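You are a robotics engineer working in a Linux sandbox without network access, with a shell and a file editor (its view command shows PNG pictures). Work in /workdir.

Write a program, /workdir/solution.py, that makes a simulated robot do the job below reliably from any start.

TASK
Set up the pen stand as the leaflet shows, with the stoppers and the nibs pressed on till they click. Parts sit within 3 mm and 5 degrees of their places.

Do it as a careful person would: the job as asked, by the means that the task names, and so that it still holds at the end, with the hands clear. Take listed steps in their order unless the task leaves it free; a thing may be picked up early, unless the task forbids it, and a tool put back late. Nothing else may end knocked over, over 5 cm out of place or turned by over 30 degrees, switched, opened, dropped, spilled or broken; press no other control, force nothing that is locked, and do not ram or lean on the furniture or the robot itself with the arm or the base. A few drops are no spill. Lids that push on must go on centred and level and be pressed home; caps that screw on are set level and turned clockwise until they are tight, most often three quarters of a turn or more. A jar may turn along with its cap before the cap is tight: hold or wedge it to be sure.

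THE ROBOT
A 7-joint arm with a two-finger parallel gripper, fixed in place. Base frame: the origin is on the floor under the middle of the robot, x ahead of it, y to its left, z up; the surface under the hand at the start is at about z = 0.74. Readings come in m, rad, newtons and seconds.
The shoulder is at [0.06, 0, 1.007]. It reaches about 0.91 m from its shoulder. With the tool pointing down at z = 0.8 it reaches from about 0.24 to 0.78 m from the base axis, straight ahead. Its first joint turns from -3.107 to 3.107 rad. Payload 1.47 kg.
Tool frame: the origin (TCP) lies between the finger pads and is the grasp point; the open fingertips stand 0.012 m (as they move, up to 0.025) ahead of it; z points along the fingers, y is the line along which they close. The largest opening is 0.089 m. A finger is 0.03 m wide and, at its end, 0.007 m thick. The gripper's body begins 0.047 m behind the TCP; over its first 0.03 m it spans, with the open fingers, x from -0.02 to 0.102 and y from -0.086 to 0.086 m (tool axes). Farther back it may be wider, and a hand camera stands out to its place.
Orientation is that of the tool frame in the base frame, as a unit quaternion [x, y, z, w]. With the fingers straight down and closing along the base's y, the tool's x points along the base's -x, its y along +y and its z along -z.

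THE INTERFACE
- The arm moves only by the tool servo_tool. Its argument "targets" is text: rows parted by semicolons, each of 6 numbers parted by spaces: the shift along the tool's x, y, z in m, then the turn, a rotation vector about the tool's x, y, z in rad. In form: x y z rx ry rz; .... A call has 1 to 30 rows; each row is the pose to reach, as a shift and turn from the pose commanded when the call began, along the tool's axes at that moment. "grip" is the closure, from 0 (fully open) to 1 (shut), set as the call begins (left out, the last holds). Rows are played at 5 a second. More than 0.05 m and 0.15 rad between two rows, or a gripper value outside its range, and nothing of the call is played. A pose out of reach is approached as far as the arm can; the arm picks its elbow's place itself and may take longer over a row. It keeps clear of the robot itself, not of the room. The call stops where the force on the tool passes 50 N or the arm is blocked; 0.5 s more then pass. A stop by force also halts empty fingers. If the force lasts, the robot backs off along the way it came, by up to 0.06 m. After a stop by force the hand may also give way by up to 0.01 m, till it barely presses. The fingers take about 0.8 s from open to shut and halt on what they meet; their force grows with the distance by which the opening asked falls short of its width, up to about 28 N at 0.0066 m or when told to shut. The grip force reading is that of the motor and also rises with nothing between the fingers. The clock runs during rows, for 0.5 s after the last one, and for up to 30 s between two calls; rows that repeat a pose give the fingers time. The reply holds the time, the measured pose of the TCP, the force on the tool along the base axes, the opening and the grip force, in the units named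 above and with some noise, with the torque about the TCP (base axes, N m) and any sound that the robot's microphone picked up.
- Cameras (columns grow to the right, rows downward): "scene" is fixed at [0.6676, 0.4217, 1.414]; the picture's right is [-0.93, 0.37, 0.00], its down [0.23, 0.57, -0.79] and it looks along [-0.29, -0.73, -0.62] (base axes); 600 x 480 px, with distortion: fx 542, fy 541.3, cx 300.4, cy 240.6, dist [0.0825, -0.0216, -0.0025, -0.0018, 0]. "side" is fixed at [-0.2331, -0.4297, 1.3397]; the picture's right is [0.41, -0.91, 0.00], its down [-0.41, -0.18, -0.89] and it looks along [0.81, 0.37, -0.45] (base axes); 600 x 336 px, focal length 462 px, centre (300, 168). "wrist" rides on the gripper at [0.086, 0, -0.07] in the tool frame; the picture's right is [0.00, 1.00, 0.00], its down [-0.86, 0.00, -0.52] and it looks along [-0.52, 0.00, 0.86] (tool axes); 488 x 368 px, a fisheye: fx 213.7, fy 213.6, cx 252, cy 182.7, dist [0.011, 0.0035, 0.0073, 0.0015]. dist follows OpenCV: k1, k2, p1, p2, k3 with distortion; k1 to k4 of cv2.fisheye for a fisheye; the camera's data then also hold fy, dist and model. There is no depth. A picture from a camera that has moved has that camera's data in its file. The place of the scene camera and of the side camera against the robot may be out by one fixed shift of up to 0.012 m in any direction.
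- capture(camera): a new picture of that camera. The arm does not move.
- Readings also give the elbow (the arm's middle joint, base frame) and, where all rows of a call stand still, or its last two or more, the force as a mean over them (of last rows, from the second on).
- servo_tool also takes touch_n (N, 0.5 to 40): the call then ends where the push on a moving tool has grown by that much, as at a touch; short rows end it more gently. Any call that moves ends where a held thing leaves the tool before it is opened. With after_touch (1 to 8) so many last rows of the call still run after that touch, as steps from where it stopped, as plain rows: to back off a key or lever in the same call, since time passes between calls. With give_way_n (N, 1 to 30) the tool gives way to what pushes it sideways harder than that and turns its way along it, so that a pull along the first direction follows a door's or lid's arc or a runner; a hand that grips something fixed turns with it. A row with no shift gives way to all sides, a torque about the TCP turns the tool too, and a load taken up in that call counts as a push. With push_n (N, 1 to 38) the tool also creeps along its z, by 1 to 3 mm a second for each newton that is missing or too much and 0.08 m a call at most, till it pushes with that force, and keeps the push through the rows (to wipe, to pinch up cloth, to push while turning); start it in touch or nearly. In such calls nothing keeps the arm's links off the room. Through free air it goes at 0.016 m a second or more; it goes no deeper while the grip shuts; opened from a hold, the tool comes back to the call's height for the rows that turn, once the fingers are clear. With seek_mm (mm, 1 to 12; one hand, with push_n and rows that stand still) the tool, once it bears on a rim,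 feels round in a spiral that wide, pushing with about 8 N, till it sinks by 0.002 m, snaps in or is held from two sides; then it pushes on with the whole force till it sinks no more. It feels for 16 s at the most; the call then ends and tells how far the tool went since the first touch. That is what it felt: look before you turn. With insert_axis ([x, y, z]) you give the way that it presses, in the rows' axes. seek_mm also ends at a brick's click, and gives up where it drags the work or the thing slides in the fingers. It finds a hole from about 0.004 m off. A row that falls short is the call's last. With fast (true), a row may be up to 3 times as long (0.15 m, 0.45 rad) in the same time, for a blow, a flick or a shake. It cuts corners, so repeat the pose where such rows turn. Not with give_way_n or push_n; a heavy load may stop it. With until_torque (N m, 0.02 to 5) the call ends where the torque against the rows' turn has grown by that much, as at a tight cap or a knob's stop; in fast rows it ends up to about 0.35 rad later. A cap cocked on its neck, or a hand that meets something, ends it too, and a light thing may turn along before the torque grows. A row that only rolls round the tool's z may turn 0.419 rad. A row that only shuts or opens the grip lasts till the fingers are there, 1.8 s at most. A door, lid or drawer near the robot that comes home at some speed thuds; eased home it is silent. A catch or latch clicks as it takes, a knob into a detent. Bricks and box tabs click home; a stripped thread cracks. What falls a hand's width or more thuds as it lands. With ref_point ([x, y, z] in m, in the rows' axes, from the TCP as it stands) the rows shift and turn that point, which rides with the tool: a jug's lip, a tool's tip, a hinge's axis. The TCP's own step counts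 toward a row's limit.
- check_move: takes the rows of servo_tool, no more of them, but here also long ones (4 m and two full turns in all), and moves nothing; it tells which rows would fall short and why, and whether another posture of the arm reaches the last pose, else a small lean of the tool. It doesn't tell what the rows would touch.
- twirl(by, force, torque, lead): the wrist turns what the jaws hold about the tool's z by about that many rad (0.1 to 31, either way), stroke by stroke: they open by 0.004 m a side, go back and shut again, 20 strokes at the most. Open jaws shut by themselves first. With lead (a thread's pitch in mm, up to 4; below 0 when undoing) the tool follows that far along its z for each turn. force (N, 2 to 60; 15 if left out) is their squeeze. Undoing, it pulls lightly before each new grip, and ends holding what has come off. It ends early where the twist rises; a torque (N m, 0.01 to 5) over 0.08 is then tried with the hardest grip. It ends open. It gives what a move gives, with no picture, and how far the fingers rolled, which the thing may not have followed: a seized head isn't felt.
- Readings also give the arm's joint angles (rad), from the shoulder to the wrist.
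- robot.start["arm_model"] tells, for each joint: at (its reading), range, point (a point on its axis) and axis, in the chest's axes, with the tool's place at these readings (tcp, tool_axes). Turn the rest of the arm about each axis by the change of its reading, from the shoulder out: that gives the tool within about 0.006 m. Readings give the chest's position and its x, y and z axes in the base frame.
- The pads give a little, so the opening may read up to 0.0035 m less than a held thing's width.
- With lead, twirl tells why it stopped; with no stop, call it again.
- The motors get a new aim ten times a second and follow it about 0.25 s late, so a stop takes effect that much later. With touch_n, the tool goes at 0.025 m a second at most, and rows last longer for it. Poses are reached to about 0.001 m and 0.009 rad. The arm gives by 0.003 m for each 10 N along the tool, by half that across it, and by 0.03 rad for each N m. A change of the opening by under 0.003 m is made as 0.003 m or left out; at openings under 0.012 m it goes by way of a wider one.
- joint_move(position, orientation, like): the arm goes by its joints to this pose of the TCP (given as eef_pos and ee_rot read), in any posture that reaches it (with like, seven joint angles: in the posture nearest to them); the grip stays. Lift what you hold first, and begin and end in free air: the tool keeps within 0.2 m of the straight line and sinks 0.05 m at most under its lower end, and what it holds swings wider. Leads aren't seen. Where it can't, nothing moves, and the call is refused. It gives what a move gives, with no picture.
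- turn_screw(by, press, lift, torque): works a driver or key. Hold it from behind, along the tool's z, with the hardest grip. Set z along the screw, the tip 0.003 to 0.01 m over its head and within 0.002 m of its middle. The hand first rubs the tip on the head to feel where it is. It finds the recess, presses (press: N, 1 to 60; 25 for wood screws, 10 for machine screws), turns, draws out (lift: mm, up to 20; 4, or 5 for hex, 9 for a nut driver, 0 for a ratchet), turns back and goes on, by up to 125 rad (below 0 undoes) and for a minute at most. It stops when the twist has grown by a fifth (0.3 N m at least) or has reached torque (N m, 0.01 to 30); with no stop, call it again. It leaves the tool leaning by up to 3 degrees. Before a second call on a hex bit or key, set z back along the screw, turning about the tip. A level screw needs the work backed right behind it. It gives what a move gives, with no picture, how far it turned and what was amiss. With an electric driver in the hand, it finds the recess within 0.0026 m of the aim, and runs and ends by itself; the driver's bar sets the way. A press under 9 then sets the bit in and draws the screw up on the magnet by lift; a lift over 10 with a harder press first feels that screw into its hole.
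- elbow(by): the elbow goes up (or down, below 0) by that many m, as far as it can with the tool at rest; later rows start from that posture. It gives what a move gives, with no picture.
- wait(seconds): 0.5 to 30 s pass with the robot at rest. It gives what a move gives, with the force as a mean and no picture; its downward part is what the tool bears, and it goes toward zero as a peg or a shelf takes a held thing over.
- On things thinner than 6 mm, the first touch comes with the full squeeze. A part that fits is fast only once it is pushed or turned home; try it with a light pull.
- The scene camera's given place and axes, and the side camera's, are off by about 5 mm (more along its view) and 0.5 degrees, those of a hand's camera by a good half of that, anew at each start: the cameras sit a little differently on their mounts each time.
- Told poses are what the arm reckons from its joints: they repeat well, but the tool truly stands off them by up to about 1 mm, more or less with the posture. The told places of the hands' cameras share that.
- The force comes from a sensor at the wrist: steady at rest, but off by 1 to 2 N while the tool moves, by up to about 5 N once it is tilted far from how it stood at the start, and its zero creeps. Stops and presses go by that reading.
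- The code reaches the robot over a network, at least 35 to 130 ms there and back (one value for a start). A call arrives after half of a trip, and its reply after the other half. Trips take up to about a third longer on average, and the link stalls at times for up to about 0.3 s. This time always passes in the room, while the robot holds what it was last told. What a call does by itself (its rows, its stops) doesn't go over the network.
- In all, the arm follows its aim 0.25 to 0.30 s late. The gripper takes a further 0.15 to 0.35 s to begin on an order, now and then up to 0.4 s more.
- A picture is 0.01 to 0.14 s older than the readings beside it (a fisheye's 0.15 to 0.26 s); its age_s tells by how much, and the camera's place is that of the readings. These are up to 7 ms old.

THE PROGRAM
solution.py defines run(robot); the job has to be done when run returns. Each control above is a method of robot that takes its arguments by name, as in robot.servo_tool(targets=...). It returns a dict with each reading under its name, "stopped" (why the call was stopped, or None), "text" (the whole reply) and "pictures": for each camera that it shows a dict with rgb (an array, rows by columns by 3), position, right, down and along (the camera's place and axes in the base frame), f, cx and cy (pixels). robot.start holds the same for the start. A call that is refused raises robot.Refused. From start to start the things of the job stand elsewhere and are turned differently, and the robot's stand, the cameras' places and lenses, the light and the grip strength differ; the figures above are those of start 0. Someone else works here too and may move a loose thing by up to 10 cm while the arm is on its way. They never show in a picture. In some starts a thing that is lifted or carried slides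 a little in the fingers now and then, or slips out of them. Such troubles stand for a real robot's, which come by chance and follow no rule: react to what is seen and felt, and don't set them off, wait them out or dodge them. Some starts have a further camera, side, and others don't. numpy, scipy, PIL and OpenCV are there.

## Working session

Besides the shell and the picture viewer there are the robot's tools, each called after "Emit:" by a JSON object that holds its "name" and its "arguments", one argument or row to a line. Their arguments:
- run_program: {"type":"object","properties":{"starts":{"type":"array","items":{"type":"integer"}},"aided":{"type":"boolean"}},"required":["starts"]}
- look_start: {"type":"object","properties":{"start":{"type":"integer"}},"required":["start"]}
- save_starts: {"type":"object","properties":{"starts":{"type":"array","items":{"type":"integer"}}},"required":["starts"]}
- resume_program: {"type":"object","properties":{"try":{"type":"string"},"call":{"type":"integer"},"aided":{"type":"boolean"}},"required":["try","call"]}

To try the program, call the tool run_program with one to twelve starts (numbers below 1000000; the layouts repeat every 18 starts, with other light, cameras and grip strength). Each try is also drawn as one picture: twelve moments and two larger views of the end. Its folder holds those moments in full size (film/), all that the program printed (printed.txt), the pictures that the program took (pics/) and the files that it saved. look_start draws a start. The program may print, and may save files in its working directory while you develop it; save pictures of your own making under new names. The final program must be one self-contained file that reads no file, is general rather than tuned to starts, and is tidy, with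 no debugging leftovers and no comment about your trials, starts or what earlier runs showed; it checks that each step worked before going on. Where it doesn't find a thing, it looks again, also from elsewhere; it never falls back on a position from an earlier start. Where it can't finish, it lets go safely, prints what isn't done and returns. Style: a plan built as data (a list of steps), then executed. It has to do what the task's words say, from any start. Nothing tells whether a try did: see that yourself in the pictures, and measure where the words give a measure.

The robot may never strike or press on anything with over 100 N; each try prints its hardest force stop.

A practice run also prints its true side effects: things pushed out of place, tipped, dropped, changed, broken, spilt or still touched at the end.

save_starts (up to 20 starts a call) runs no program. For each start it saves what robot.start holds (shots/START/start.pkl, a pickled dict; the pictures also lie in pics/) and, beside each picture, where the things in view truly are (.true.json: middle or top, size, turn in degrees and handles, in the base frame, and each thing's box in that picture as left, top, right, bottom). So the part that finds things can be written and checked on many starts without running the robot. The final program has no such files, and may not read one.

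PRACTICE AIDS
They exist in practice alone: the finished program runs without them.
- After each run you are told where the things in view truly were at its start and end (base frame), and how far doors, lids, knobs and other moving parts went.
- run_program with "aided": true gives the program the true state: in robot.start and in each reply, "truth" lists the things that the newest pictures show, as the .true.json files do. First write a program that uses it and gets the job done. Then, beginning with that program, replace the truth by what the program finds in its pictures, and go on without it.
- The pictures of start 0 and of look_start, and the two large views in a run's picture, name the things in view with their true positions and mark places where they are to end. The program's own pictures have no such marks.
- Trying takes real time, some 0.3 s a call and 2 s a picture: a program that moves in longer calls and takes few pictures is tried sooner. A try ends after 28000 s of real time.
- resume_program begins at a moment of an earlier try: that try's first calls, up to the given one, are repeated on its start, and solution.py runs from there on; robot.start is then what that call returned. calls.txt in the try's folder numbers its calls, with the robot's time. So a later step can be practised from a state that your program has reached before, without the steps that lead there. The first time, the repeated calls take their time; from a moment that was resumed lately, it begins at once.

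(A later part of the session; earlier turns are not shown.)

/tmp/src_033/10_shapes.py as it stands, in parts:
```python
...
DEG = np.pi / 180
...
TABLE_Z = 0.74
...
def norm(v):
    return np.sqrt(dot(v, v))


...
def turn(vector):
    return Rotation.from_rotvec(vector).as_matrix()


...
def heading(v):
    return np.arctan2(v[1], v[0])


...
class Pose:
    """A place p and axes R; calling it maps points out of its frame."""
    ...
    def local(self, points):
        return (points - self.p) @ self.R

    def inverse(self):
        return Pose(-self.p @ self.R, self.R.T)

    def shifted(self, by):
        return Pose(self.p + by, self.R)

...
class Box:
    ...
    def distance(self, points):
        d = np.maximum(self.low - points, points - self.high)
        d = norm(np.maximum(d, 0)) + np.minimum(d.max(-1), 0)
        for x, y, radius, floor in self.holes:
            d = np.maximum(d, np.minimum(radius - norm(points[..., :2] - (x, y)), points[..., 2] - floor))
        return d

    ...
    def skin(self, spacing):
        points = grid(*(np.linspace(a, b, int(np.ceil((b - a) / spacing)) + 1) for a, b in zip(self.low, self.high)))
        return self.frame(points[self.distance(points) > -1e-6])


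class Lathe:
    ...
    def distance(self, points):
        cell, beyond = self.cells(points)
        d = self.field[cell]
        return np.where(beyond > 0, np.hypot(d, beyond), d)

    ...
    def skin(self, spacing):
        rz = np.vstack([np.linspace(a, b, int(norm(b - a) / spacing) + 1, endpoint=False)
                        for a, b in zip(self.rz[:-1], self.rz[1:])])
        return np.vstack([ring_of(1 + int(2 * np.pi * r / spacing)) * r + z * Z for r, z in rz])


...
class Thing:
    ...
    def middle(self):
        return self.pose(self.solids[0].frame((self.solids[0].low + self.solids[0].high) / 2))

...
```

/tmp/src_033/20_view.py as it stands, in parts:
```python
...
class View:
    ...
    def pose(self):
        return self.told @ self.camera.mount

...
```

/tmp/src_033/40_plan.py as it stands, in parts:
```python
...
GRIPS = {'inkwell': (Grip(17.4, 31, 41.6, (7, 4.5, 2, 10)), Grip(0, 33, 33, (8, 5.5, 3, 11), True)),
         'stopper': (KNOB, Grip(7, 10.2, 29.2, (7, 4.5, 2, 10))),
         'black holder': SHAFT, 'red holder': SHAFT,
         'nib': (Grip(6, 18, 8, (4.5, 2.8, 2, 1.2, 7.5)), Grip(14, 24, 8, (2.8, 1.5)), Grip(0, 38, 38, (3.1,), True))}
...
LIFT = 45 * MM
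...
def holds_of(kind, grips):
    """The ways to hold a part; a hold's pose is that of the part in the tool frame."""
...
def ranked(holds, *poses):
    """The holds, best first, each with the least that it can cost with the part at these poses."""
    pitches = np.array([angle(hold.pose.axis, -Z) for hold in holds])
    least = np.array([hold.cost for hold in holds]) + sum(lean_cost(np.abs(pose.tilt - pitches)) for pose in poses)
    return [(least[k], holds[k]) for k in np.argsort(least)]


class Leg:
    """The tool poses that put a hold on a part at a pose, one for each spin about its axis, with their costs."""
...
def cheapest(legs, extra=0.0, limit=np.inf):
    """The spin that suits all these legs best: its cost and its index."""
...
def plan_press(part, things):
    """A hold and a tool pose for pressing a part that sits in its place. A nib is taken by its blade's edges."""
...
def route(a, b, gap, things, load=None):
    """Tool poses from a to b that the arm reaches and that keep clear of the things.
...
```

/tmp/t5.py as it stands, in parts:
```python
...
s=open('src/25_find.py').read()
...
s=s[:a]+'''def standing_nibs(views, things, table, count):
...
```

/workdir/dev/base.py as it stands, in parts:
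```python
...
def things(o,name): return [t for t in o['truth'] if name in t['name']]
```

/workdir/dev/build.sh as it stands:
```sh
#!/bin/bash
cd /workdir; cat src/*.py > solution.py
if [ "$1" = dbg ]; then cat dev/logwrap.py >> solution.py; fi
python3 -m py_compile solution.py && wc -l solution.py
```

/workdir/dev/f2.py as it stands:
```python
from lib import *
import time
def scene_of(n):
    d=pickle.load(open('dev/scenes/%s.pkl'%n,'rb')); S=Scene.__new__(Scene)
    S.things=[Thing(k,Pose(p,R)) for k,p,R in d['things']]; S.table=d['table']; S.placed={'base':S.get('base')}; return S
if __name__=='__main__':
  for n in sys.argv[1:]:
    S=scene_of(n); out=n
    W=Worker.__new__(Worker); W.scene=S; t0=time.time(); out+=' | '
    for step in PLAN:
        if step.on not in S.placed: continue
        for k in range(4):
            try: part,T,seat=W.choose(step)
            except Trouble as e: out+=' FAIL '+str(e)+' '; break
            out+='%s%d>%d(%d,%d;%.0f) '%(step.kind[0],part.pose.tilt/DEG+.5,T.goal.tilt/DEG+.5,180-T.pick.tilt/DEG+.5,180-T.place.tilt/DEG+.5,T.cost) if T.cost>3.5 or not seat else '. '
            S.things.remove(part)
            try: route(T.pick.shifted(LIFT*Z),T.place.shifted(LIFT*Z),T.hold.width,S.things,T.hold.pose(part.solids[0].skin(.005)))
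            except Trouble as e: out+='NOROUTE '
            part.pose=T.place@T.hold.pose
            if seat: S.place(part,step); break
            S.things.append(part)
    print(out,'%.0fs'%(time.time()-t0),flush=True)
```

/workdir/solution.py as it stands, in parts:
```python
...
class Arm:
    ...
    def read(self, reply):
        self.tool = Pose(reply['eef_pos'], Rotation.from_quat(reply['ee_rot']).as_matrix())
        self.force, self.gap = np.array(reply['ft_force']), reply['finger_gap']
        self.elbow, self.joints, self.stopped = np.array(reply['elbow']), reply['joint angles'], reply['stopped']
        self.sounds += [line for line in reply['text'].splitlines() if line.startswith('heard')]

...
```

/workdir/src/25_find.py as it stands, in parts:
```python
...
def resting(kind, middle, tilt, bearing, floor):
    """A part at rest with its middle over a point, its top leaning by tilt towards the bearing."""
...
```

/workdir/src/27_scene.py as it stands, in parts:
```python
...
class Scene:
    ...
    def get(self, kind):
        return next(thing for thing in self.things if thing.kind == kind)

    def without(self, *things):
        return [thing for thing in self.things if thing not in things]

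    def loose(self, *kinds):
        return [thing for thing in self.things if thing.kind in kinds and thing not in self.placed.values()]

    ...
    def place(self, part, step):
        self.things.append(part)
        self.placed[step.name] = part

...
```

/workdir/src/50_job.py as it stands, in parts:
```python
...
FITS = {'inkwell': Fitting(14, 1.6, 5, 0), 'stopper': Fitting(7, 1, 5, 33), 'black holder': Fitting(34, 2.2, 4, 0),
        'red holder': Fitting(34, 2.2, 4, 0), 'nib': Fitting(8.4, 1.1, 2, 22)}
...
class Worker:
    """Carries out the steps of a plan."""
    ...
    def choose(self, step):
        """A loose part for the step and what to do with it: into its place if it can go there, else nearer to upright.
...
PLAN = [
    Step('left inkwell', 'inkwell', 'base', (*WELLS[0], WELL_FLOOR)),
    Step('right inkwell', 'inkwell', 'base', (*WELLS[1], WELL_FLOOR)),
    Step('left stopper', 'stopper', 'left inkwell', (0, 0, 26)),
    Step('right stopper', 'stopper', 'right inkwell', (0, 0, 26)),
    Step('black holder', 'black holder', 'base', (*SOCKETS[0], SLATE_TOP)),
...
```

```bash
cd /workdir && cat src/27_scene.py src/30_arm.py && ls dev/scenes | head -30 && ls dev/scenes | wc -l
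```

```text
class Trouble(Exception):
    """Something did not go as planned."""


def find_board(views):
    places = grid(*(np.arange(a, b, 0.025) for a, b in WORKSPACE.T), np.arange(0, 180, 15) * DEG)
    return search_face(views, 'board', places, TABLE_Z)


def find_fixtures(views):
    """The board, the base, the block and the leaflet. Fitting them also shows how the camera sits on its mount."""
    board = find_board(views)
    if not board:
        raise Trouble('the board is not in sight')
    level = TABLE_Z + 10 * MM
    offsets = np.arange(-0.3, 0.3, 0.02)
    places = grid(board.pose.p[0] + offsets, board.pose.p[1] + offsets, np.arange(0, 180, 15) * DEG)
    base, block = (search_face(views, kind, places, level) for kind in ('base', 'block'))
    if not (base and block):
        raise Trouble('the base or the block is not in sight')
    base = max((base, Thing('base', base.pose @ HALF_TURN)), key=lambda t: colour_check(t, views, [board, block]).suits)
    fit(views, [board, base], [FLAT, FLAT], [block], (8, 5, 3, 2), mount_sigma=[4 * MM] * 3 + [0.008] * 3)
    refit(block, views, [board, base], FLAT, NUDGES)
    shares = fit(views, [board, base, block], [FLAT, NEARLY_FLAT, FLAT], (), (2, 1.5, 1.5),
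                 mount_sigma=[2 * MM] * 3 + [0.004] * 3)
    if shares[1] < 0.42:
        raise Trouble('the base is not seen clearly')
    yaw, back, aside = grid(np.arange(0, 360, 10) * DEG, np.arange(0.16, 0.45, 0.03), np.arange(-0.2, 0.21, 0.04)).T
    places = np.stack([board.pose.p[0] - np.sin(yaw) * back + np.cos(yaw) * aside,
                       board.pose.p[1] + np.cos(yaw) * back + np.sin(yaw) * aside, yaw], 1)
    leaflet = search_face(views, 'leaflet', places, TABLE_Z)
    if leaflet:
        refit(leaflet, views, [board, base, block], FLAT, NUDGES, enough=0.95)
    return [thing for thing in (board, base, block, leaflet) if thing]


def distinct(found):
    """The parts among these (sureness, part), surest first, less those that are another look at a surer one."""
    parts = []
    for _, part in sorted(found, key=lambda entry: -entry[0]):
        if all(norm(part.middle - other.middle) > max(1.5 * part.solids[0].high[0], 20 * MM) for other in parts):
            parts.append(part)
    return parts


class Scene:
    """What is where: all things but the one in the hand, and which of them sit in the plan's places."""

    def __init__(self, plan, views, in_hand=None, refuted=()):
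        self.views, self.things, self.refuted = views, find_fixtures(views), refuted
        self.table = table_top(views)
        self.placed = {'base': self.get('base')}
        found = []
        for step in plan:
            if step.on in self.placed:
                part = Thing(step.kind, self.seat(step))
                riders = [Thing(s.kind, part.pose @ Pose(np.array(s.at) * MM)) for s in plan if s.on == step.name]
                sure = confirm_lodged(part, views, self.things + riders, True) * self.trust(part)
                if sure > 0.27 and self.is_home(part, step):
                    self.place(part, step)
                elif sure > SURE:
                    found.append((sure, part))
        wanted = Counter(STOCK) - Counter([in_hand, *(thing.kind for thing in self.things)])
        found += self.racked(wanted)
        self.things += [part for _, part in found]
        self.complete = all([self.find_loose(kind, wanted[kind], found) for kind in STOCK])

    def get(self, kind):
        return next(thing for thing in self.things if thing.kind == kind)

    def without(self, *things):
        return [thing for thing in self.things if thing not in things]

    def loose(self, *kinds):
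        return [thing for thing in self.things if thing.kind in kinds and thing not in self.placed.values()]

    def seat(self, step):
        return Pose(self.placed[step.on].pose(np.array(step.at) * MM), self.placed['base'].pose.R)

    def blockers(self, step):
        """The loose parts that are in the way at the step's place."""
        skin = self.seat(step)(MODELS[step.kind][0].skin(4 * MM))
        return [part for part in self.loose(*STOCK) if part.distance(skin).min() < 4 * MM]

    def is_home(self, part, step):
        seat = self.seat(step)
        return norm(part.pose.p - seat.p) < 3 * MM and angle(part.pose.axis, seat.axis) < 5 * DEG

    def place(self, part, step):
        self.things.append(part)
        self.placed[step.name] = part

    def trust(self, part):
        """Less than 1 where a close look has already failed to find a part."""
        return 0.85 ** sum(norm(place - part.middle) < 20 * MM for place in self.refuted)

    def racked(self, wanted):
        """The parts on the block, each with how sure that is; they also tell which way round the block stands."""
        block, choices = self.get('block'), []
        for pose in (block.pose, block.pose @ HALF_TURN):
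            parts = [Thing(kind, pose @ Pose(np.array(at) * MM)) for kind in RACK if wanted[kind] for at in RACK[kind]]
            found = [(confirm_lodged(part, self.views, self.things + parts) * self.trust(part), part) for part in parts]
            choices.append([(sure, part) for sure, part in found if sure > 0.3])
        return max(choices, key=lambda found: sum(sure for sure, _ in found))

    def find_loose(self, kind, count, found):
        """Keep the likeliest `count` parts of a kind, looking beyond those found if need be; says if all are there."""
        found = [(sure, part) for sure, part in found if part.kind == kind]
        for sure, part in sightings(self.views, kind, self.things, self.table, count + 4) if len(found) < count else ():
            sure = sure and sure * self.trust(part)
            if sure > 0.32:
                found.append((sure, part))
            if sure > 0.32 and count > 1 and (kind != 'nib' or sure > 0.55):
                self.things.append(part)
            if len(distinct([entry for entry in found if entry[0] > 0.55])) >= count:
                break
        self.things = self.without(*(part for _, part in found)) + distinct(found)[:count]
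        return len(distinct(found)) >= count


# ------------------------------------------------------------------- the arm

SHOULDER = np.array([0.06, 0, 1.007])
UPPER_ARM, FOREARM, FOREARM_DROOP = 0.2977, 0.3512, 12.75 * DEG
WRIST_BACK, WRIST_ASIDE = 0.2468, 0.076
ROLL_LIMIT = 2.85
CAMERA = Pose((0.086, 0, -0.0695), np.stack([Y, turn(-31.1 * DEG * Y) @ -X, turn(-31.1 * DEG * Y) @ Z], 1))


def posture(p, z):
    """The arm with its elbow up, for TCP places p and tool directions z (any number).

    Returns the elbow, the wrist centre, the direction from that towards the
    tool's axis, and how far inside its reach the arm is (below 0: outside).
    A straight wrist counts as out of reach, as the arm flips over there.
    """
    flange = p - WRIST_BACK * z
    wrist = flange - WRIST_ASIDE * unit((flange - SHOULDER) * (1, 1, 0))
    for _ in range(5):
        line = wrist - SHOULDER
        span, out = norm(line), unit(line * (1, 1, 0))
        lift = np.arcsin(line[..., 2] / span) + np.arccos(
            np.clip((span ** 2 + UPPER_ARM ** 2 - FOREARM ** 2) / (2 * span * UPPER_ARM), -1, 1))
        elbow = SHOULDER + UPPER_ARM * (np.cos(lift)[..., None] * out + np.sin(lift)[..., None] * Z)
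        slope = np.arcsin(unit(wrist - elbow)[..., 2]) - FOREARM_DROOP
        forearm = np.cos(slope)[..., None] * out + np.sin(slope)[..., None] * Z
        outward = np.cross(z, np.cross(Z, out))
        bend = dot(forearm, outward)
        aside = unit(square_to(forearm, z) + outward * np.maximum(0.1 - bend, 0)[..., None])
        wrist = flange - WRIST_ASIDE * aside
    line = wrist - SHOULDER
    kink = np.hypot(np.maximum(bend, 0), dot(z, np.cross(Z, out))) + 1.5 * np.minimum(bend, 0)
    slack = np.min([UPPER_ARM + FOREARM - 0.009 - norm(line), norm(line[..., :2]) - 0.15,
                    0.1 * (2.35 - angle(forearm, z)), 0.1 * (kink - 0.25)], 0)
    return elbow, wrist, aside, slack


def slack_of(poses):
    return posture(np.array([pose.p for pose in poses]), np.array([pose.axis for pose in poses]))[3]


def roll_of(p, R):
    """The last joint's angle for tool poses, and how far inside its reach the arm is."""
    _, _, aside, slack = posture(p, R[..., 2])
    return np.arctan2(-dot(aside, R[..., 1]), dot(aside, R[..., 0])), slack


def tool_axes(p, z, roll):
    aside = posture(p, z)[2]
    x = np.cos(roll)[..., None] * aside + np.sin(roll)[..., None] * np.cross(z, aside)
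    return np.stack([x, np.cross(z, x), z], -1)


def sweep(a, b, step=0.036, swing=0.11):
    """Tool poses from a to b on a straight line; the last joint never passes its stop."""
    rolls = [roll_of(e.p, e.R)[0] for e in (a, b)]
    count = int(max(norm(b.p - a.p) / step, (abs(rolls[1] - rolls[0]) + angle(a.axis, b.axis)) / swing)) + 1
    while True:
        t = np.linspace(0, 1, count + 1)
        p, z = a.p + t[:, None] * (b.p - a.p), unit(a.axis + t[:, None] * (b.axis - a.axis))
        R = tool_axes(p, z, rolls[0] + t * (rolls[1] - rolls[0]))
        if norm(turn_of(R[:-1].transpose(0, 2, 1) @ R[1:])).max() < 1.15 * swing or count > 150:
            return [Pose(*e) for e in zip(p[1:], R[1:])]
        count += 1 + count // 4


def slide(a, b, step):
    """Tool poses from a to a nearby b."""
    by = turn_of(b.R @ a.R.T)
    count = int(max(norm(b.p - a.p) / step, norm(by) / 0.1)) + 1
    return [Pose(a.p + t * (b.p - a.p), turn(t * by) @ a.R) for t in np.linspace(0, 1, count + 1)[1:]]


class Arm:
    """The robot's controls, in terms of poses."""

    def __init__(self, robot):
        self.robot, self.camera = robot, Camera()
        self.sightings, self.sounds = [], []
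        self.read(robot.start)

    def read(self, reply):
        self.tool = Pose(reply['eef_pos'], Rotation.from_quat(reply['ee_rot']).as_matrix())
        self.force, self.gap = np.array(reply['ft_force']), reply['finger_gap']
        self.elbow, self.joints, self.stopped = np.array(reply['elbow']), reply['joint angles'], reply['stopped']
        self.sounds += [line for line in reply['text'].splitlines() if line.startswith('heard')]

    @property
    def touched(self):
        return 'changed by as much' in (self.stopped or '')

    @property
    def lost_load(self):
        return 'left the tool' in (self.stopped or '')

    @property
    def heard_click(self):
        return any(word in sound for sound in self.sounds for word in ('snap', 'click'))

    def follow(self, poses, rest=1, **options):
        """Play the poses; says whether all of them were played."""
        poses = poses + poses[-1:] * rest
        for k in range(0, len(poses), 30):
            rows = [self.tool.inverse() @ pose for pose in poses[k:k + 30]]
            text = '; '.join(' '.join(f'{v:.5f}' for v in (*row.p, *turn_of(row.R))) for row in rows)
            self.read(self.robot.servo_tool(targets=text, **options))
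            left = self.tool.inverse() @ poses[k:k + 30][-1]
            if not self.stopped and (norm(left.p) > 9 * MM or norm(turn_of(left.R)) > 4 * DEG):
                self.stopped = 'it fell short of its aim'
            if self.stopped:
                return False
        return True

    def raise_elbow(self):
        """The elbow drifts aside and down as the hand rolls; the paths are planned with it up."""
        if norm(self.elbow - posture(self.tool.p, self.tool.axis)[0]) > 0.04:
            self.read(self.robot.elbow(by=0.2))

    @property
    def twisted(self):
        """The arm is not in the posture that the paths are planned for."""
        roll = roll_of(self.tool.p, self.tool.R)[0]
        return abs(self.joints[4]) > 2.3 or self.joints[5] < -0.3 or abs(self.joints[6] - roll) > 2.2

    def untwist(self):
        """Rise, and go by the joints to the arm's usual posture."""
        self.follow(slide(self.tool, self.tool.shifted(max(1.03 - self.tool.p[2], 0) * Z), 0.02))
        bearing = heading(self.tool.p - SHOULDER)
        p = SHOULDER + turn(bearing * Z) @ (0.4, 0, 0.09)
        quaternion = Rotation.from_matrix(tool_axes(p, -Z, np.array(0))).as_quat()
        self.read(self.robot.joint_move(position=p.tolist(), orientation=quaternion.tolist(),
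                                        like=[float(bearing), -0.19, 0, 1.9, 0, 1.43, 0]))

    def open_to(self, gap):
        self.follow([self.tool], rest=0, grip=float(np.clip(1 - gap / FULL_GAP, 0, 1)))

    def look(self):
        """A picture from the wrist, in the frame in which the TCP is told."""
        picture = self.robot.capture(camera='wrist')['pictures']['wrist']
        axes = Rotation.from_matrix(np.stack([picture[k] for k in ('right', 'down', 'along')], 1)).as_matrix()
        self.sightings.append((self.tool.R, picture['position'] - self.tool(CAMERA.p)))
        rows = np.vstack([np.hstack([R, np.eye(3)]) for R, _ in self.sightings])
        apart = np.linalg.solve(rows.T @ rows + np.diag([0.5, 0.5, 0.5, 0.05, 0.05, 0.05]),
                                rows.T @ np.concatenate([d for _, d in self.sightings]))
        return View(picture, Pose(picture['position'] - apart[3:], axes), self.camera, self.tool, self.gap)
0.pkl
1.pkl
10.pkl
11.pkl
12.pkl
13.pkl
14.pkl
15.pkl
16.pkl
17.pkl
2.pkl
3.pkl
4.pkl
5.pkl
6.pkl
7.pkl
8.pkl
9.pkl
18
```

```bash
cd /workdir && cat > dev/f3.py <<'EOF'
from f2 import *
for n in range(18):
    S=scene_of(n); b=S.get('board').pose; inv=b.inverse()
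    out='%2d b(%d,%d,%d) '%(n,b.p[0]*1e3,b.p[1]*1e3,heading(b.R[:,0])/DEG)
    for t in S.things:
        if t.kind in('board',): continue
        q=inv@t.pose
        out+='%s(%d,%d,%d|%d) '%(t.kind[:3],*(inv(t.middle)*1e3)[:2],t.pose.p[2]*1e3,t.pose.tilt/DEG)
    print(out)
print(S.table)
EOF
timeout 100 python3 dev/f3.py; sed -n 292,375p <(cat src/40_plan.py src/50_job.py)
```

```text
 0 b(527,-102,47) bas(34,-55,749|0) blo(-144,-5,750|0) lea(-35,-299,739|0) nib(-145,69,780|0) nib(-144,19,780|0) bla(-144,-30,756|0) red(-144,-80,756|0) ink(-17,119,750|0) ink(143,-124,749|0) sto(-75,-128,749|0) sto(62,87,750|0) 
 1 b(616,175,90) bas(-23,-43,749|0) blo(-144,-4,750|0) lea(50,-256,739|0) nib(-144,70,780|0) nib(-144,20,780|0) bla(-145,-30,755|0) red(-144,-79,756|0) ink(103,-41,749|0) ink(127,-119,749|0) sto(-22,104,749|0) sto(160,167,756|111) 
 2 b(601,312,90) bas(0,-34,749|0) blo(-144,-4,750|0) lea(-75,-284,740|0) nib(-144,69,780|0) nib(-144,19,780|0) bla(-144,-30,756|0) red(-144,-80,756|0) ink(148,-42,749|0) ink(124,-173,760|89) sto(21,70,750|0) sto(-32,126,749|0) 
 3 b(495,278,99) bas(-52,-29,749|0) blo(-145,-4,750|0) lea(-136,-289,740|0) nib(-145,69,780|0) nib(-145,19,780|0) bla(-145,-30,755|0) red(-144,-80,756|0) ink(129,-7,749|0) ink(-6,116,750|0) sto(60,61,749|0) sto(-74,115,749|0) 
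 4 b(608,123,90) bas(-23,-34,749|0) blo(-145,-4,750|0) lea(-27,-299,740|0) nib(-145,70,780|0) nib(-145,19,780|0) bla(-145,-30,755|0) red(-145,-79,756|0) ink(132,110,749|0) ink(-75,-165,756|76) sto(11,79,750|0) sto(156,13,749|0) 
 5 b(610,192,96) bas(84,-31,749|0) blo(-145,-5,749|0) lea(-93,-293,740|0) nib(-145,69,780|0) nib(-145,19,780|0) bla(-146,-30,755|0) red(-145,-80,755|0) ink(134,98,750|0) ink(11,119,750|0) sto(-46,59,750|0) sto(-140,121,749|0) 
 6 b(568,-72,47) bas(1,-75,749|0) blo(-144,-4,750|0) lea(61,-263,740|0) nib(-144,69,780|0) nib(-144,19,780|0) bla(-144,-30,756|0) red(-144,-79,756|0) ink(142,-74,749|0) ink(-15,160,758|80) sto(11,50,750|0) sto(159,-143,749|63) 
 7 b(598,348,97) bas(0,-34,749|0) blo(-145,-4,750|0) lea(39,-285,740|0) nib(-145,69,780|0) nib(-145,19,779|0) bla(-144,-30,755|0) red(-144,-80,755|0) ink(114,-168,760|87) ink(-61,-155,761|88) sto(-22,80,750|0) sto(153,-31,749|0) 
 8 b(575,214,89) bas(0,-34,749|0) blo(-145,-4,750|0) lea(-12,-280,740|0) nib(-145,69,780|0) nib(-145,19,780|0) bla(-145,-30,755|0) red(-145,-80,755|0) ink(124,-13,750|0) ink(133,-109,750|0) sto(-60,99,749|0) sto(143,161,758|114) 
 9 b(618,145,91) bas(-35,-32,749|0) blo(-145,-4,750|0) lea(117,-247,740|0) nib(-145,70,780|0) nib(-145,20,780|0) bla(-144,-30,755|0) red(-144,-79,755|0) ink(170,14,749|0) ink(85,169,757|78) sto(88,-5,750|0) sto(0,116,749|0) 
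10 b(514,204,89) bas(0,-34,749|0) blo(-145,-4,750|0) lea(7,-280,740|0) nib(-145,70,780|0) nib(-145,20,780|0) bla(-145,-29,755|0) red(-145,-79,756|0) ink(163,28,749|0) ink(153,-162,757|76) sto(47,-128,749|0) sto(35,88,749|0) 
11 b(515,223,90) bas(-27,-60,749|0) blo(-145,-4,750|0) lea(47,-298,740|0) nib(-145,69,780|0) nib(-145,19,780|0) bla(-144,-30,756|0) red(-144,-80,756|0) ink(155,-68,749|0) ink(-11,165,757|75) sto(95,59,749|0) sto(151,168,757|113) 
12 b(605,217,79) bas(0,-34,749|0) blo(-145,-4,750|0) lea(47,-292,740|0) nib(-145,70,780|0) nib(-145,20,780|0) bla(-145,-29,755|0) red(-144,-79,755|0) ink(162,-8,749|0) ink(145,-116,749|0) sto(-71,82,749|0) sto(129,170,758|115) 
13 b(458,213,97) bas(0,-34,749|0) blo(-145,-4,750|0) lea(31,-314,739|0) nib(-145,70,780|0) nib(-145,20,780|0) bla(-145,-29,755|0) red(-145,-79,755|0) ink(159,-3,749|0) ink(154,91,749|0) sto(61,54,750|0) sto(0,170,756|116) 
14 b(563,158,89) bas(0,-34,749|0) blo(-145,-4,749|0) lea(71,-308,739|0) nib(-145,70,780|0) nib(-145,20,780|0) bla(-144,-29,755|0) red(-144,-79,756|0) ink(99,-159,757|76) ink(-2,173,756|76) sto(-52,69,749|0) sto(154,68,750|0) 
15 b(560,223,86) bas(0,-34,749|0) blo(-144,-4,750|0) lea(22,-276,740|0) nib(-145,70,779|0) nib(-145,20,780|0) bla(-144,-30,756|0) red(-144,-79,756|0) ink(128,-121,750|0) ink(-30,173,759|79) sto(16,66,749|0) sto(111,110,750|0) 
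16 b(613,175,93) bas(0,-34,749|0) blo(-145,-4,749|0) lea(8,-255,740|0) nib(-145,70,780|0) nib(-145,19,780|0) bla(-145,-29,755|0) red(-145,-79,755|0) ink(143,-21,749|0) sto(-50,102,749|0) sto(-204,140,746|51) 
17 b(622,240,93) bas(26,-76,749|0) blo(-144,-4,750|0) lea(142,-301,739|0) nib(-144,69,780|0) nib(-144,19,779|0) bla(-144,-29,755|0) red(-144,-80,756|0) ink(145,-76,749|0) sto(60,51,749|0) sto(-68,-80,749|0) 
[[[ 1.1   0.06]]

 [[ 0.98  0.75]]

 [[ 0.76  0.75]]

 [[ 0.62  0.71]]

 [[ 0.41  0.24]]

 [[ 0.41 -0.1 ]]

 [[ 0.52 -0.15]]

 [[ 1.1  -0.15]]]

    def settle(self, pose):
        """Move, and again if the hand has come to rest beside the pose."""
        for _ in range(3):
            self.move(pose)
            if norm((self.arm.tool.p - pose.p)[:2]) < 0.45 * MM:
                break

    def travel(self, pose):
        if self.arm.twisted:
            self.arm.untwist()
        self.follow(route(self.arm.tool, pose, self.arm.gap, self.obstacles(), self.load()))
        self.arm.raise_elbow()

    def rise(self, by=LIFT):
        """Straight up, as far as the arm reaches."""
        poses = slide(self.arm.tool, self.arm.tool.shifted(by * Z), 0.01)
        self.follow([pose for pose, slack in zip(poses, slack_of(poses)) if slack > -6 * MM] or poses[:1])

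    # Looking

    def look_from(self, place, roll):
        """A list of one picture from about this place, or of none if the hand can't go there."""
        for rise, inward in grid((0, 0.03, 0.07, 0.12), (0, 0.05, 0.1)):
            p = np.array(place) + rise * Z - inward * unit([*place[:2], 0])
            pose = Pose(p, tool_axes(p, -Z, np.array(roll)))
            if slack_of([pose])[0] > 0 and clearance([pose], [self.arm.gap], self.obstacles(), self.load())[0] > 0.018:
                self.travel(pose)
                return [self.arm.look()]
        return []

    def look_for_board(self, views):
        """Look from high up, from one place after another till the board shows; adds the pictures to the views."""
        for place in LOOKOUTS:
            views += self.look_from(place, -2.7)
            self.arm.camera.balance(views)
            board = find_board(views)
            if board:
                self.arm.open_to(FULL_GAP)
                return board
        raise Trouble('the board is not in sight')

    def survey(self, attempt):
        """Look at the table from several sides, and from more while anything is missing; no two attempts look alike."""
        views = []
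        board = self.scene.get('board') if self.part else self.look_for_board(views)
        middle = board.pose.p + turn(2.4 * attempt * Z) @ (min(0.012 * attempt, 0.04) * X)
        for stations in ROUNDS:
            for x, y, roll in stations:
                views += self.look_from((middle[0] + x, middle[1] + y, 0.965), roll)
            try:
                self.scene = Scene(self.plan, views, self.part and self.part.kind, self.refuted)
                self.fresh = True
                if self.scene.complete:
                    break
            except Trouble:
                if stations is ROUNDS[-1]:
                    raise

    def check_surroundings(self, view):
        """Anything loose that is plainly not where it was calls for a new survey."""
        for thing in self.scene.loose('inkwell', 'stopper', 'red holder') + [self.scene.get('base')]:
            suits, contrast, _, pixels = colour_check(thing, [view], self.scene.things + [self.part] * bool(self.part))
            if pixels > 250 and suits < 0.5 and contrast < 0.1 and self.scene.trust(thing) == 1:
                self.refuted.append(thing.middle)
                raise Trouble(f'the {thing.kind} is not where it was')

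    def inspect_hold(self):
        """See how the part sits between the fingers now, unless it is too small for that; returns the picture."""
        view, tool = self.arm.look(), self.arm.tool
        self.part.pose = tool @ self.hold.pose
        pads = tool.shifted(tool.axis * (tip_of(self.arm.gap) - 7 * MM))
        swings = self.lay and self.part.kind != 'stopper'
        if self.part.kind != 'nib' and follow_slide(self.part, view, self.scene.things, pads, swings):
            self.hold = self.hold._replace(pose=tool.inverse() @ self.part.pose)
        self.part.pose = tool @ self.hold.pose
        return view

    def inspect_carrier(self, step, views):
        """Fit the base, and then, from its place on the base, the thing that the held part goes on."""
        base, carrier = self.scene.placed['base'], self.scene.placed[step.on]
        others, before = self.scene.things + [self.part], base.pose
        sure = refit(base, views, others, ([3 * MM, 3 * MM, 1e-5, 1e-4, 1e-4, 0.01], np.eye(3)), (), SHORT_REACHES)
        if sure < 0.45:
```

```bash
cd /workdir && grep -n "def resting" -A16 src/10_shapes.py; grep -n "REST_TILTS\|^RACK\|^STOCK\|^WELLS\|^SOCKETS" src/10_shapes.py src/25_find.py | head; grep -n "class Thing" -A45 src/10_shapes.py; grep -n "def within" -A6 src/*.py
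```

```text
src/10_shapes.py:301:WELLS = [(-30, -16), (30, -16)]
src/10_shapes.py:302:SOCKETS = [(-64, 30), (64, 30)]
src/10_shapes.py:303:RACK = {'nib': [(0, -75, 30), (0, -25, 30)], 'black holder': [(0, 25, 6)], 'red holder': [(0, 75, 6)]}
src/25_find.py:6:STOCK = {'inkwell': 2, 'stopper': 2, 'black holder': 1, 'red holder': 1, 'nib': 2}
src/25_find.py:7:REST_TILTS = {'inkwell': (0, 76, 90, 180), 'stopper': (0, 51, 113, 180), 'black holder': (89,), 'red holder': (89,),
src/25_find.py:254:            for tilt in (90,) if kind == 'nib' else REST_TILTS[kind]:
251:class Thing:
252-    """Some solids at a pose."""
253-
254-    def __init__(self, kind, pose, solids=None):
255-        self.kind, self.pose = kind, pose
256-        self.solids = solids or MODELS[kind]
257-
258-    @property
259-    def middle(self):
260-        return self.pose(self.solids[0].frame((self.solids[0].low + self.solids[0].high) / 2))
261-
262-    @property
263-    def standing(self):
264-        return abs(self.pose.axis[2]) > np.cos(30 * DEG)
265-
266-    @property
267-    def radius(self):
268-        """That of a ball about the middle which holds the thing."""
269-        return norm(self.solids[0].high - self.solids[0].low) / 2 + 0.02 * (len(self.solids) > 1)
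270-
271-    def distance(self, points):
272-        return np.min([s.distance((self.pose @ s.frame).local(points)) for s in self.solids], 0)
273-
274-    def outline(self, eye):
275-        """Points on the edges that show from the eye, with the edges' directions."""
276-        points, tangents = [], []
277-        for solid in self.solids:
278-            frame = self.pose @ solid.frame
279-            for p, t in solid.outline(frame.local(eye)):
280-                points.append(frame(p))
281-                tangents.append(t @ frame.R.T)
282-        return np.vstack(points), np.vstack(tangents)
283-
284-
285-def cast(things, eye, rays, shrink=0.0):
286-    """The depth and the stuff that each ray meets first; the table lies under everything."""
287-    depth = (TABLE_Z - shrink - eye[2]) / np.minimum(rays[:, 2], -1e-3)
288-    stuff = np.full(len(rays), GREEN)
289-    for thing in things:
290-        for solid in thing.solids:
291-            frame = thing.pose @ solid.frame
292-            d, s = solid.hit(frame.local(eye), rays @ frame.R, shrink)
293-            nearer = d < depth
294-            depth, stuff = np.where(nearer, d, depth), np.where(nearer, s, stuff)
295-    return depth, stuff
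296-
src/25_find.py:192:def within(outline, points):
src/25_find.py-193-    """How far the points lie inside a convex outline."""
src/25_find.py-194-    corners = outline.reshape(-1, 2)
src/25_find.py-195-    inward = unit(np.roll(corners, -1, 0) - corners) @ [(0, 1), (-1, 0)]
src/25_find.py-196-    return (points[:, :2] @ inward.T - dot(corners, inward)).min(1)
src/25_find.py-197-
src/25_find.py-198-
```

```bash
cd /workdir && grep -n "def resting" -A16 src/25_find.py; sed -n 6,9p src/25_find.py; cat > dev/f4.py <<'EOF'
"""Planner on synthetic layouts."""
from f2 import *
from multiprocessing import Pool
def synth(seed):
    r=np.random.default_rng(seed)
    S=scene_of(r.choice([1,2,3,4,5,7,8,9,10,11,12,13,14,15])); b=S.get('board').pose
    if r.random()<0.15: nb=Pose([r.uniform(.5,.58),r.uniform(-.11,-.06),b.p[2]],turn(r.uniform(44,52)*DEG*Z))
    else: nb=Pose([r.uniform(.45,.63),r.uniform(.1,.35),b.p[2]],turn(r.uniform(79,101)*DEG*Z))
    M=nb@b.inverse()
    S.things=[t for t in S.things if t.kind not in('inkwell','stopper')]
    for t in S.things: t.pose=M@t.pose
    base=S.get('base')
    if r.random()<0.5:
        for _ in range(200):
            base.pose=Pose(nb([r.uniform(-.06,.09),r.uniform(-.078,-.028),0.0])*(1,1,0)+0.75*Z,turn(r.uniform(0,6.28)*Z))
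            sk=base.pose(base.solids[0].skin(.01)); q=nb.local(sk)
            if S.get('block').distance(sk).min()>0.01 and abs(q[:,1]).max()<0.15: break
    for kind in ('inkwell','inkwell','stopper','stopper'):
        for _ in range(500):
            if r.random()<0.3:
                p=nb([r.uniform(-.08,.165),r.choice([-1,1])*r.uniform(.157,.176),0]); tilt=r.choice([76,90] if kind=='inkwell' else [113,113,51]); fl=TABLE_Z
            else:
                p=nb([r.uniform(-.14,.17),r.uniform(-.129,.129),0]); tilt=0; fl=.75
            t=resting(kind,p,tilt*DEG,r.uniform(0,6.28),fl)
            sk=t.pose(t.solids[0].skin(.004))
            if norm(p[:2])<.89 and all(o.distance(sk).min()>(0.015 if o.kind not in('board','leaflet') else -0.0005) for o in S.things): break
        S.things.append(t)
    S.table=np.array([nb([x,y,0])[:2] for x,y in ((-.3,-.45),(.35,-.45),(.35,.25),(-.3,.25))])
    S.placed={'base':base}
    return S,nb
def go(seed):
    S,nb=synth(seed); out='%d b(%d,%d) '%(seed,*(nb.p[:2]*1e3)); bad=False
    W=Worker.__new__(Worker); W.scene=S; t0=time.time()
    for step in PLAN:
        if step.on not in S.placed: continue
        for k in range(5):
            try: part,T,seat=W.choose(step)
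            except Trouble as e:
                bad=True; out+=' FAIL '+str(e)+' '+str([(int(norm(p.middle[:2])*1e3),int(p.pose.tilt/DEG),(nb.local(p.middle)[:2]*1e3).round()) for p in S.loose(step.kind)]); break
            out+='%s%d>%d(%d,%d;%.0f) '%(step.kind[0],part.pose.tilt/DEG+.5,T.goal.tilt/DEG+.5,180-T.pick.tilt/DEG+.5,180-T.place.tilt/DEG+.5,T.cost) if T.cost>6 or not seat else '. '
            S.things.remove(part)
            try: route(T.pick.shifted(LIFT*Z),T.place.shifted(LIFT*Z),T.hold.width,S.things,T.hold.pose(part.solids[0].skin(.005)))
            except Trouble as e: out+='NOROUTE '; bad=True
            part.pose=T.place@T.hold.pose
            if seat:
                S.place(part,step)
                if FITS[step.kind].press and T.place.tilt<140*DEG and not plan_press(part,S.without(part)): out+='NOPRESS '; bad=True
                break
            S.things.append(part)
    return bad,out+'%.0fs'%(time.time()-t0)
if __name__=='__main__':
    with Pool(2) as P:
        n=0
        for bad,out in P.imap(go,range(int(sys.argv[1]),int(sys.argv[2]))):
            n+=bad
            if bad or len(sys.argv)>3: print(out,flush=True)
        print('bad',n)
EOF
export OMP_NUM_THREADS=1 OPENBLAS_NUM_THREADS=1; time timeout 500 python3 dev/f4.py 0 12 v
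```

```text
43:def resting(kind, middle, tilt, bearing, floor):
44-    """A part at rest with its middle over a point, its top leaning by tilt towards the bearing."""
45-    part = Thing(kind, Pose(R=turn(bearing * Z) @ turn(tilt * Y) @ turn(90 * DEG * Z)))
46-    radii, heights = part.solids[0].rz.T
47-    lowest = np.min(heights * np.cos(tilt) - radii * abs(np.sin(tilt)))
48-    part.pose = Pose([*(middle[:2] - part.middle[:2]), floor - lowest], part.pose.R)
49-    return part
50-
51-
52-def leeway(part):
53-    """How far a part at rest may be from where it is thought to be, as fit() takes it."""
54-    if 5 * DEG < part.pose.tilt < 42 * DEG:
55-        return COCKED
56-    if part.standing:
57-        return [3 * MM, 3 * MM, 2e-4, 2e-3, 2e-3, 0.05 if part.kind == 'nib' else 1e-4], np.eye(3)
58-    across = unit(np.cross(Z, part.pose.axis))
59-    height, tip = (0.05 * MM, 1e-3) if part.kind in RACK else (1 * MM, 0.03)
STOCK = {'inkwell': 2, 'stopper': 2, 'black holder': 1, 'red holder': 1, 'nib': 2}
REST_TILTS = {'inkwell': (0, 76, 90, 180), 'stopper': (0, 51, 113, 180), 'black holder': (89,), 'red holder': (89,),
              'nib': (0, 90)}
# How a part that falls on a hole or a peg may lodge there: its tilt, and how far its foot is ahead and raised (mm).
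0 b(457,104) . i76>0(24,54;11) . . s51>0(21,30;5) . . . . . 19s
1 b(475,337) . i76>0(40,36;6) . . . . . . . 17s
2 b(596,122) i76>0(22,54;10) . i90>0(31,60;13) . . . . . . . 17s
3 b(594,245) . i76>0(28,48;9) . s51>0(9,42;6) .  FAIL no stopper can be reached [(841, 112, array([ 102., -171.]))]. . . . 17s
4 b(625,120) . . . . . . . . 14s
5 b(542,171) . . . . . . . . 14s
6 b(516,193) . i90>0(42,48;11) . . . . . . . 14s
7 b(589,156) i76>0(28,48;11) . i76>0(40,36;6) . . s113>51(23,39;10) s51>0(33,18;4) . . . . . 18s
8 b(507,297) . i90>76(0,14;2) i76>0(34,42;6) . . s113>51(23,39;10) s51>0(33,18;4) . . . . . 16s
9 b(558,294) . i76>0(34,42;8) . . . . . . . 14s
10 b(599,137) . . . . . . . . 14s
11 b(558,107) . i90>0(42,48;9) . . s113>51(23,39;10) s51>0(33,18;4) . . . . . 16s
bad 1
real	1m38.814s
user	3m9.588s
sys	0m0.360s
```

```bash
cd /workdir && export OMP_NUM_THREADS=1 OPENBLAS_NUM_THREADS=1; time timeout 570 python3 dev/f4.py 12 76
```

```text
23 b(473,128) . i90>0(42,48;10) NOROUTE . . . . . . . 17s
bad 1
real	8m14.853s
user	16m18.644s
sys	0m1.122s
```

```bash
cd /workdir && cat > dev/f5.py <<'EOF'
from f4 import *
S,nb=synth(3)
W=Worker.__new__(Worker); W.scene=S
for p in S.loose('stopper','inkwell'):
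    print(p.kind,(p.middle*1e3).round(),int(p.pose.tilt/DEG),'axis heading rel. radial',int((heading(p.pose.axis)-heading(p.middle))/DEG))
# stopper lying: reachability as a function of radius and bearing on a bare table + board
S.things=[t for t in S.things if t.kind in('board','base','block')]
for kind,tilt in (('stopper',113),('stopper',51),('inkwell',76),('inkwell',90)):
  for rad in (0.78,0.82,0.85,0.88):
    out='%s %d r%.2f: '%(kind,tilt,rad)
    for bearing in range(0,360,45):
        p=rad*np.array([np.cos(.4),np.sin(.4),0])
        if S.get('board').distance(np.array([p+0.745*Z])).min()<0.02: p=rad*np.array([np.cos(.9),np.sin(.9),0])
        t=resting(kind,p,tilt*DEG,heading(p)+bearing*DEG,TABLE_Z)
        best=np.inf
        for least,hold in ranked(holds_of(kind,GRIPS[kind]),t.pose):
            if least>best: break
            leg=Leg(t.pose,hold,S.things)
            if len(leg.fit):
                c,k=cheapest([leg],hold.cost,best)
                if k is not None: best=c
        out+='%5.1f '%best
    print(out,flush=True)
EOF
export OMP_NUM_THREADS=1 OPENBLAS_NUM_THREADS=1; time timeout 570 python3 dev/f5.py
```

```text
inkwell [761. 235. 760.] 76 axis heading rel. radial -166
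inkwell [674. 391. 766.] 0 axis heading rel. radial -30
stopper [434. 353. 756.] 51 axis heading rel. radial -172
stopper [779. 320. 752.] 112 axis heading rel. radial -83
stopper 113 r0.78:   2.9   3.3   5.0   3.7   3.2   3.4   5.1   3.5 
stopper 113 r0.82:   3.7   5.0   8.5   6.2   4.0   5.4   8.7   5.8 
stopper 113 r0.85:   4.1   8.1  12.7   7.0   4.6   7.4   inf   8.3 
stopper 113 r0.88:   5.3   9.0  17.2   9.7   5.9   9.2  17.4  10.5 
stopper 51 r0.78:   2.0   2.3   3.9   2.0   1.5   1.9   4.0   2.6 
stopper 51 r0.82:   2.7   3.9   6.0   2.9   2.2   2.5   6.0   4.3 
stopper 51 r0.85:   3.1   4.7   8.5   6.9   2.2   5.2   6.9   4.8 
stopper 51 r0.88:   4.6   6.5   8.8   7.1   2.9   5.7   8.9   6.7 
inkwell 76 r0.78:   0.7   1.0   2.7   1.1   0.5   0.9   2.7   1.2 
inkwell 76 r0.82:   1.5   2.4   5.0   2.6   1.1   2.0   4.9   3.2 
inkwell 76 r0.85:   1.6   4.5   7.2   4.9   1.3   5.4   7.4   4.0 
inkwell 76 r0.88:   2.9   6.0   8.6   6.5   2.3   5.4   8.8   6.4 
inkwell 90 r0.78:   0.9   1.0   2.8   1.0   0.5   0.9   2.7   1.4 
inkwell 90 r0.82:   1.3   2.5   3.4   2.7   1.2   2.0   3.4   3.2 
inkwell 90 r0.85:   1.9   4.9   3.4   4.4   1.3   5.4   3.4   4.2 
inkwell 90 r0.88:   3.4   6.6   4.6   6.2   2.1   5.4   4.6   7.2 
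real	1m24.590s
user	1m24.163s
sys	0m0.097s
```

```bash
cd /workdir && dev/build.sh && awk 'length>120' solution.py | wc -l; grep -n -i "truth\|debug\|start [0-9]\|trial\|earlier run\|open(\|pickle\|imwrite\|savez\|print(" solution.py; python3 -m pyflakes solution.py 2>&1 | head; sed -n 1,60p solution.py
```

```text
1923 solution.py
0
1851:            print(f'While {doing}: {trouble}')
1883:                print(f'Looking again: {trouble}')
1923:    print('Not done: ' + ', '.join(step.name for step in undone) if undone else 'The pen stand is set up.')
python3.13: No module named pyflakes
"""Set up the pen stand: inkwells, stoppers, pen holders and nibs, in the leaflet's order.

Everything is found by fitting solid models of the parts to the wrist camera's
pictures. Grasps and paths are chosen against the same models. The plan is the
list PLAN at the end of this file; run() works through it and checks each step.
"""
from collections import Counter, namedtuple
from contextlib import contextmanager
from functools import cached_property, lru_cache

import cv2
import numpy as np
from scipy.ndimage import gaussian_filter, map_coordinates
from scipy.spatial.transform import Rotation

MM = 0.001
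DEG = np.pi / 180
X, Y, Z = np.eye(3)
TABLE_Z = 0.74
GREEN, LEATHER, WOOD, DARK_WOOD, SLATE, GREY, BRASS, WHITE, RED, BLACK, HAND, PAPER = range(12)
UNLIT = {SLATE: GREY, WOOD: DARK_WOOD}


# ------------------------------------------------------------------ geometry

def unit(v):
    return np.asarray(v) / (norm(v)[..., None] + 1e-12)


def norm(v):
    return np.sqrt(dot(v, v))


def dot(a, b):
    return np.einsum('...i,...i', a, b)


def square_to(v, axis):
    return v - axis * dot(v, axis)[..., None]


def turn(vector):
    return Rotation.from_rotvec(vector).as_matrix()


def turn_of(matrix):
    return Rotation.from_matrix(matrix).as_rotvec()


def angle(a, b):
    return np.arccos(np.clip(dot(unit(a), unit(b)), -1, 1))


def between(a, b):
    """The least turn from direction a to direction b."""
    return unit(np.cross(a, b)) * angle(a, b)


def heading(v):
    return np.arctan2(v[1], v[0])
```

```bash
cd /workdir && cat > dev/unused.py <<'EOF'
import ast,re
src=open('solution.py').read(); tree=ast.parse(src)
names=set()
for n in ast.walk(tree):
    if isinstance(n,(ast.FunctionDef,ast.ClassDef)): names.add(n.name)
    if isinstance(n,(ast.Import,ast.ImportFrom)):
        for a in n.names: names.add(a.asname or a.name)
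for n in tree.body:
    if isinstance(n,ast.Assign):
        for t in n.targets:
            for m in ast.walk(t):
                if isinstance(m,ast.Name): names.add(m.id)
for n in sorted(names):
    c=len(re.findall(r'\b%s\b'%re.escape(n),src))
    if c<2: print('unused',n)
for f in ast.walk(tree):
    if isinstance(f,ast.FunctionDef):
        used={m.id for m in ast.walk(f) if isinstance(m,ast.Name) and isinstance(m.ctx,ast.Load)}
        for a in f.args.args:
            if a.arg not in used and a.arg!='self': print('unused arg',f.name,a.arg)
        for m in ast.walk(f):
            if isinstance(m,ast.Name) and isinstance(m.ctx,ast.Store) and m.id not in used and m.id!='_': print('unused var',f.name,m.id)
EOF
python3 dev/unused.py; grep -n "#" solution.py | cut -c1-170
```

```text
unused __call__
unused __matmul__
unused arg outline eye
24:# ------------------------------------------------------------------ geometry
104:# Each solid tells how far points are from it (distance), where rays meet it and what stuff
105:# they meet there (hit), which edges it shows (outline), and points on its surface (skin).
298:# -------------------------------------------------------------------- models
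300:# The shapes of the things, in mm, each in its own frame.
363:# -------------------------------------------------------------------- pictures
365:# The shades of each stuff: log red/green, log blue/green and log brightness, then their spreads.
552:# -------------------------------------------------------------- finding things
554:# How many there are of each part, and the tilts in degrees at which it can rest on a flat top.
558:# How a part that falls on a hole or a peg may lodge there: its tilt, and how far its foot is ahead and raised (mm).
563:# The contrasts with what lies behind it at which a part begins to show and at which it shows plainly.
568:# How well a thing's colours suit its pixels, how much better than what lies behind it,
569:# how much these pixels stand out from those round them, and how many they are.
572:# How far from where it is expected an edge is looked for in each round of a fit, in pixels.
1096:# ------------------------------------------------------------------- the arm
1243:# ------------------------------------------------------- choosing grasps and paths
1245:# Where a part may be gripped: from and to which height, its width there, how far the fingertips may
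1246:# reach past the middle of that stretch, best first (all in mm), whether it is taken by its two ends,
1247:# and the least share of the stretch that the pads must cover.
1257:# A part that lies goes straight to its place only in a grip in which it does not swing.
1476:# ------------------------------------------------------------------- the job
1478:# How each part goes in: the depth from first touch to home and the miss that it forgives (mm),
1479:# the push that counts as a touch, and the most that it is pressed with till it clicks (N).
1509:    # Moving
1551:    # Looking
1623:    # Handling
1765:    # Steps
1904:# A step puts a part of a kind on the base or on an earlier step's part, at a place (mm) in that one's frame.
```

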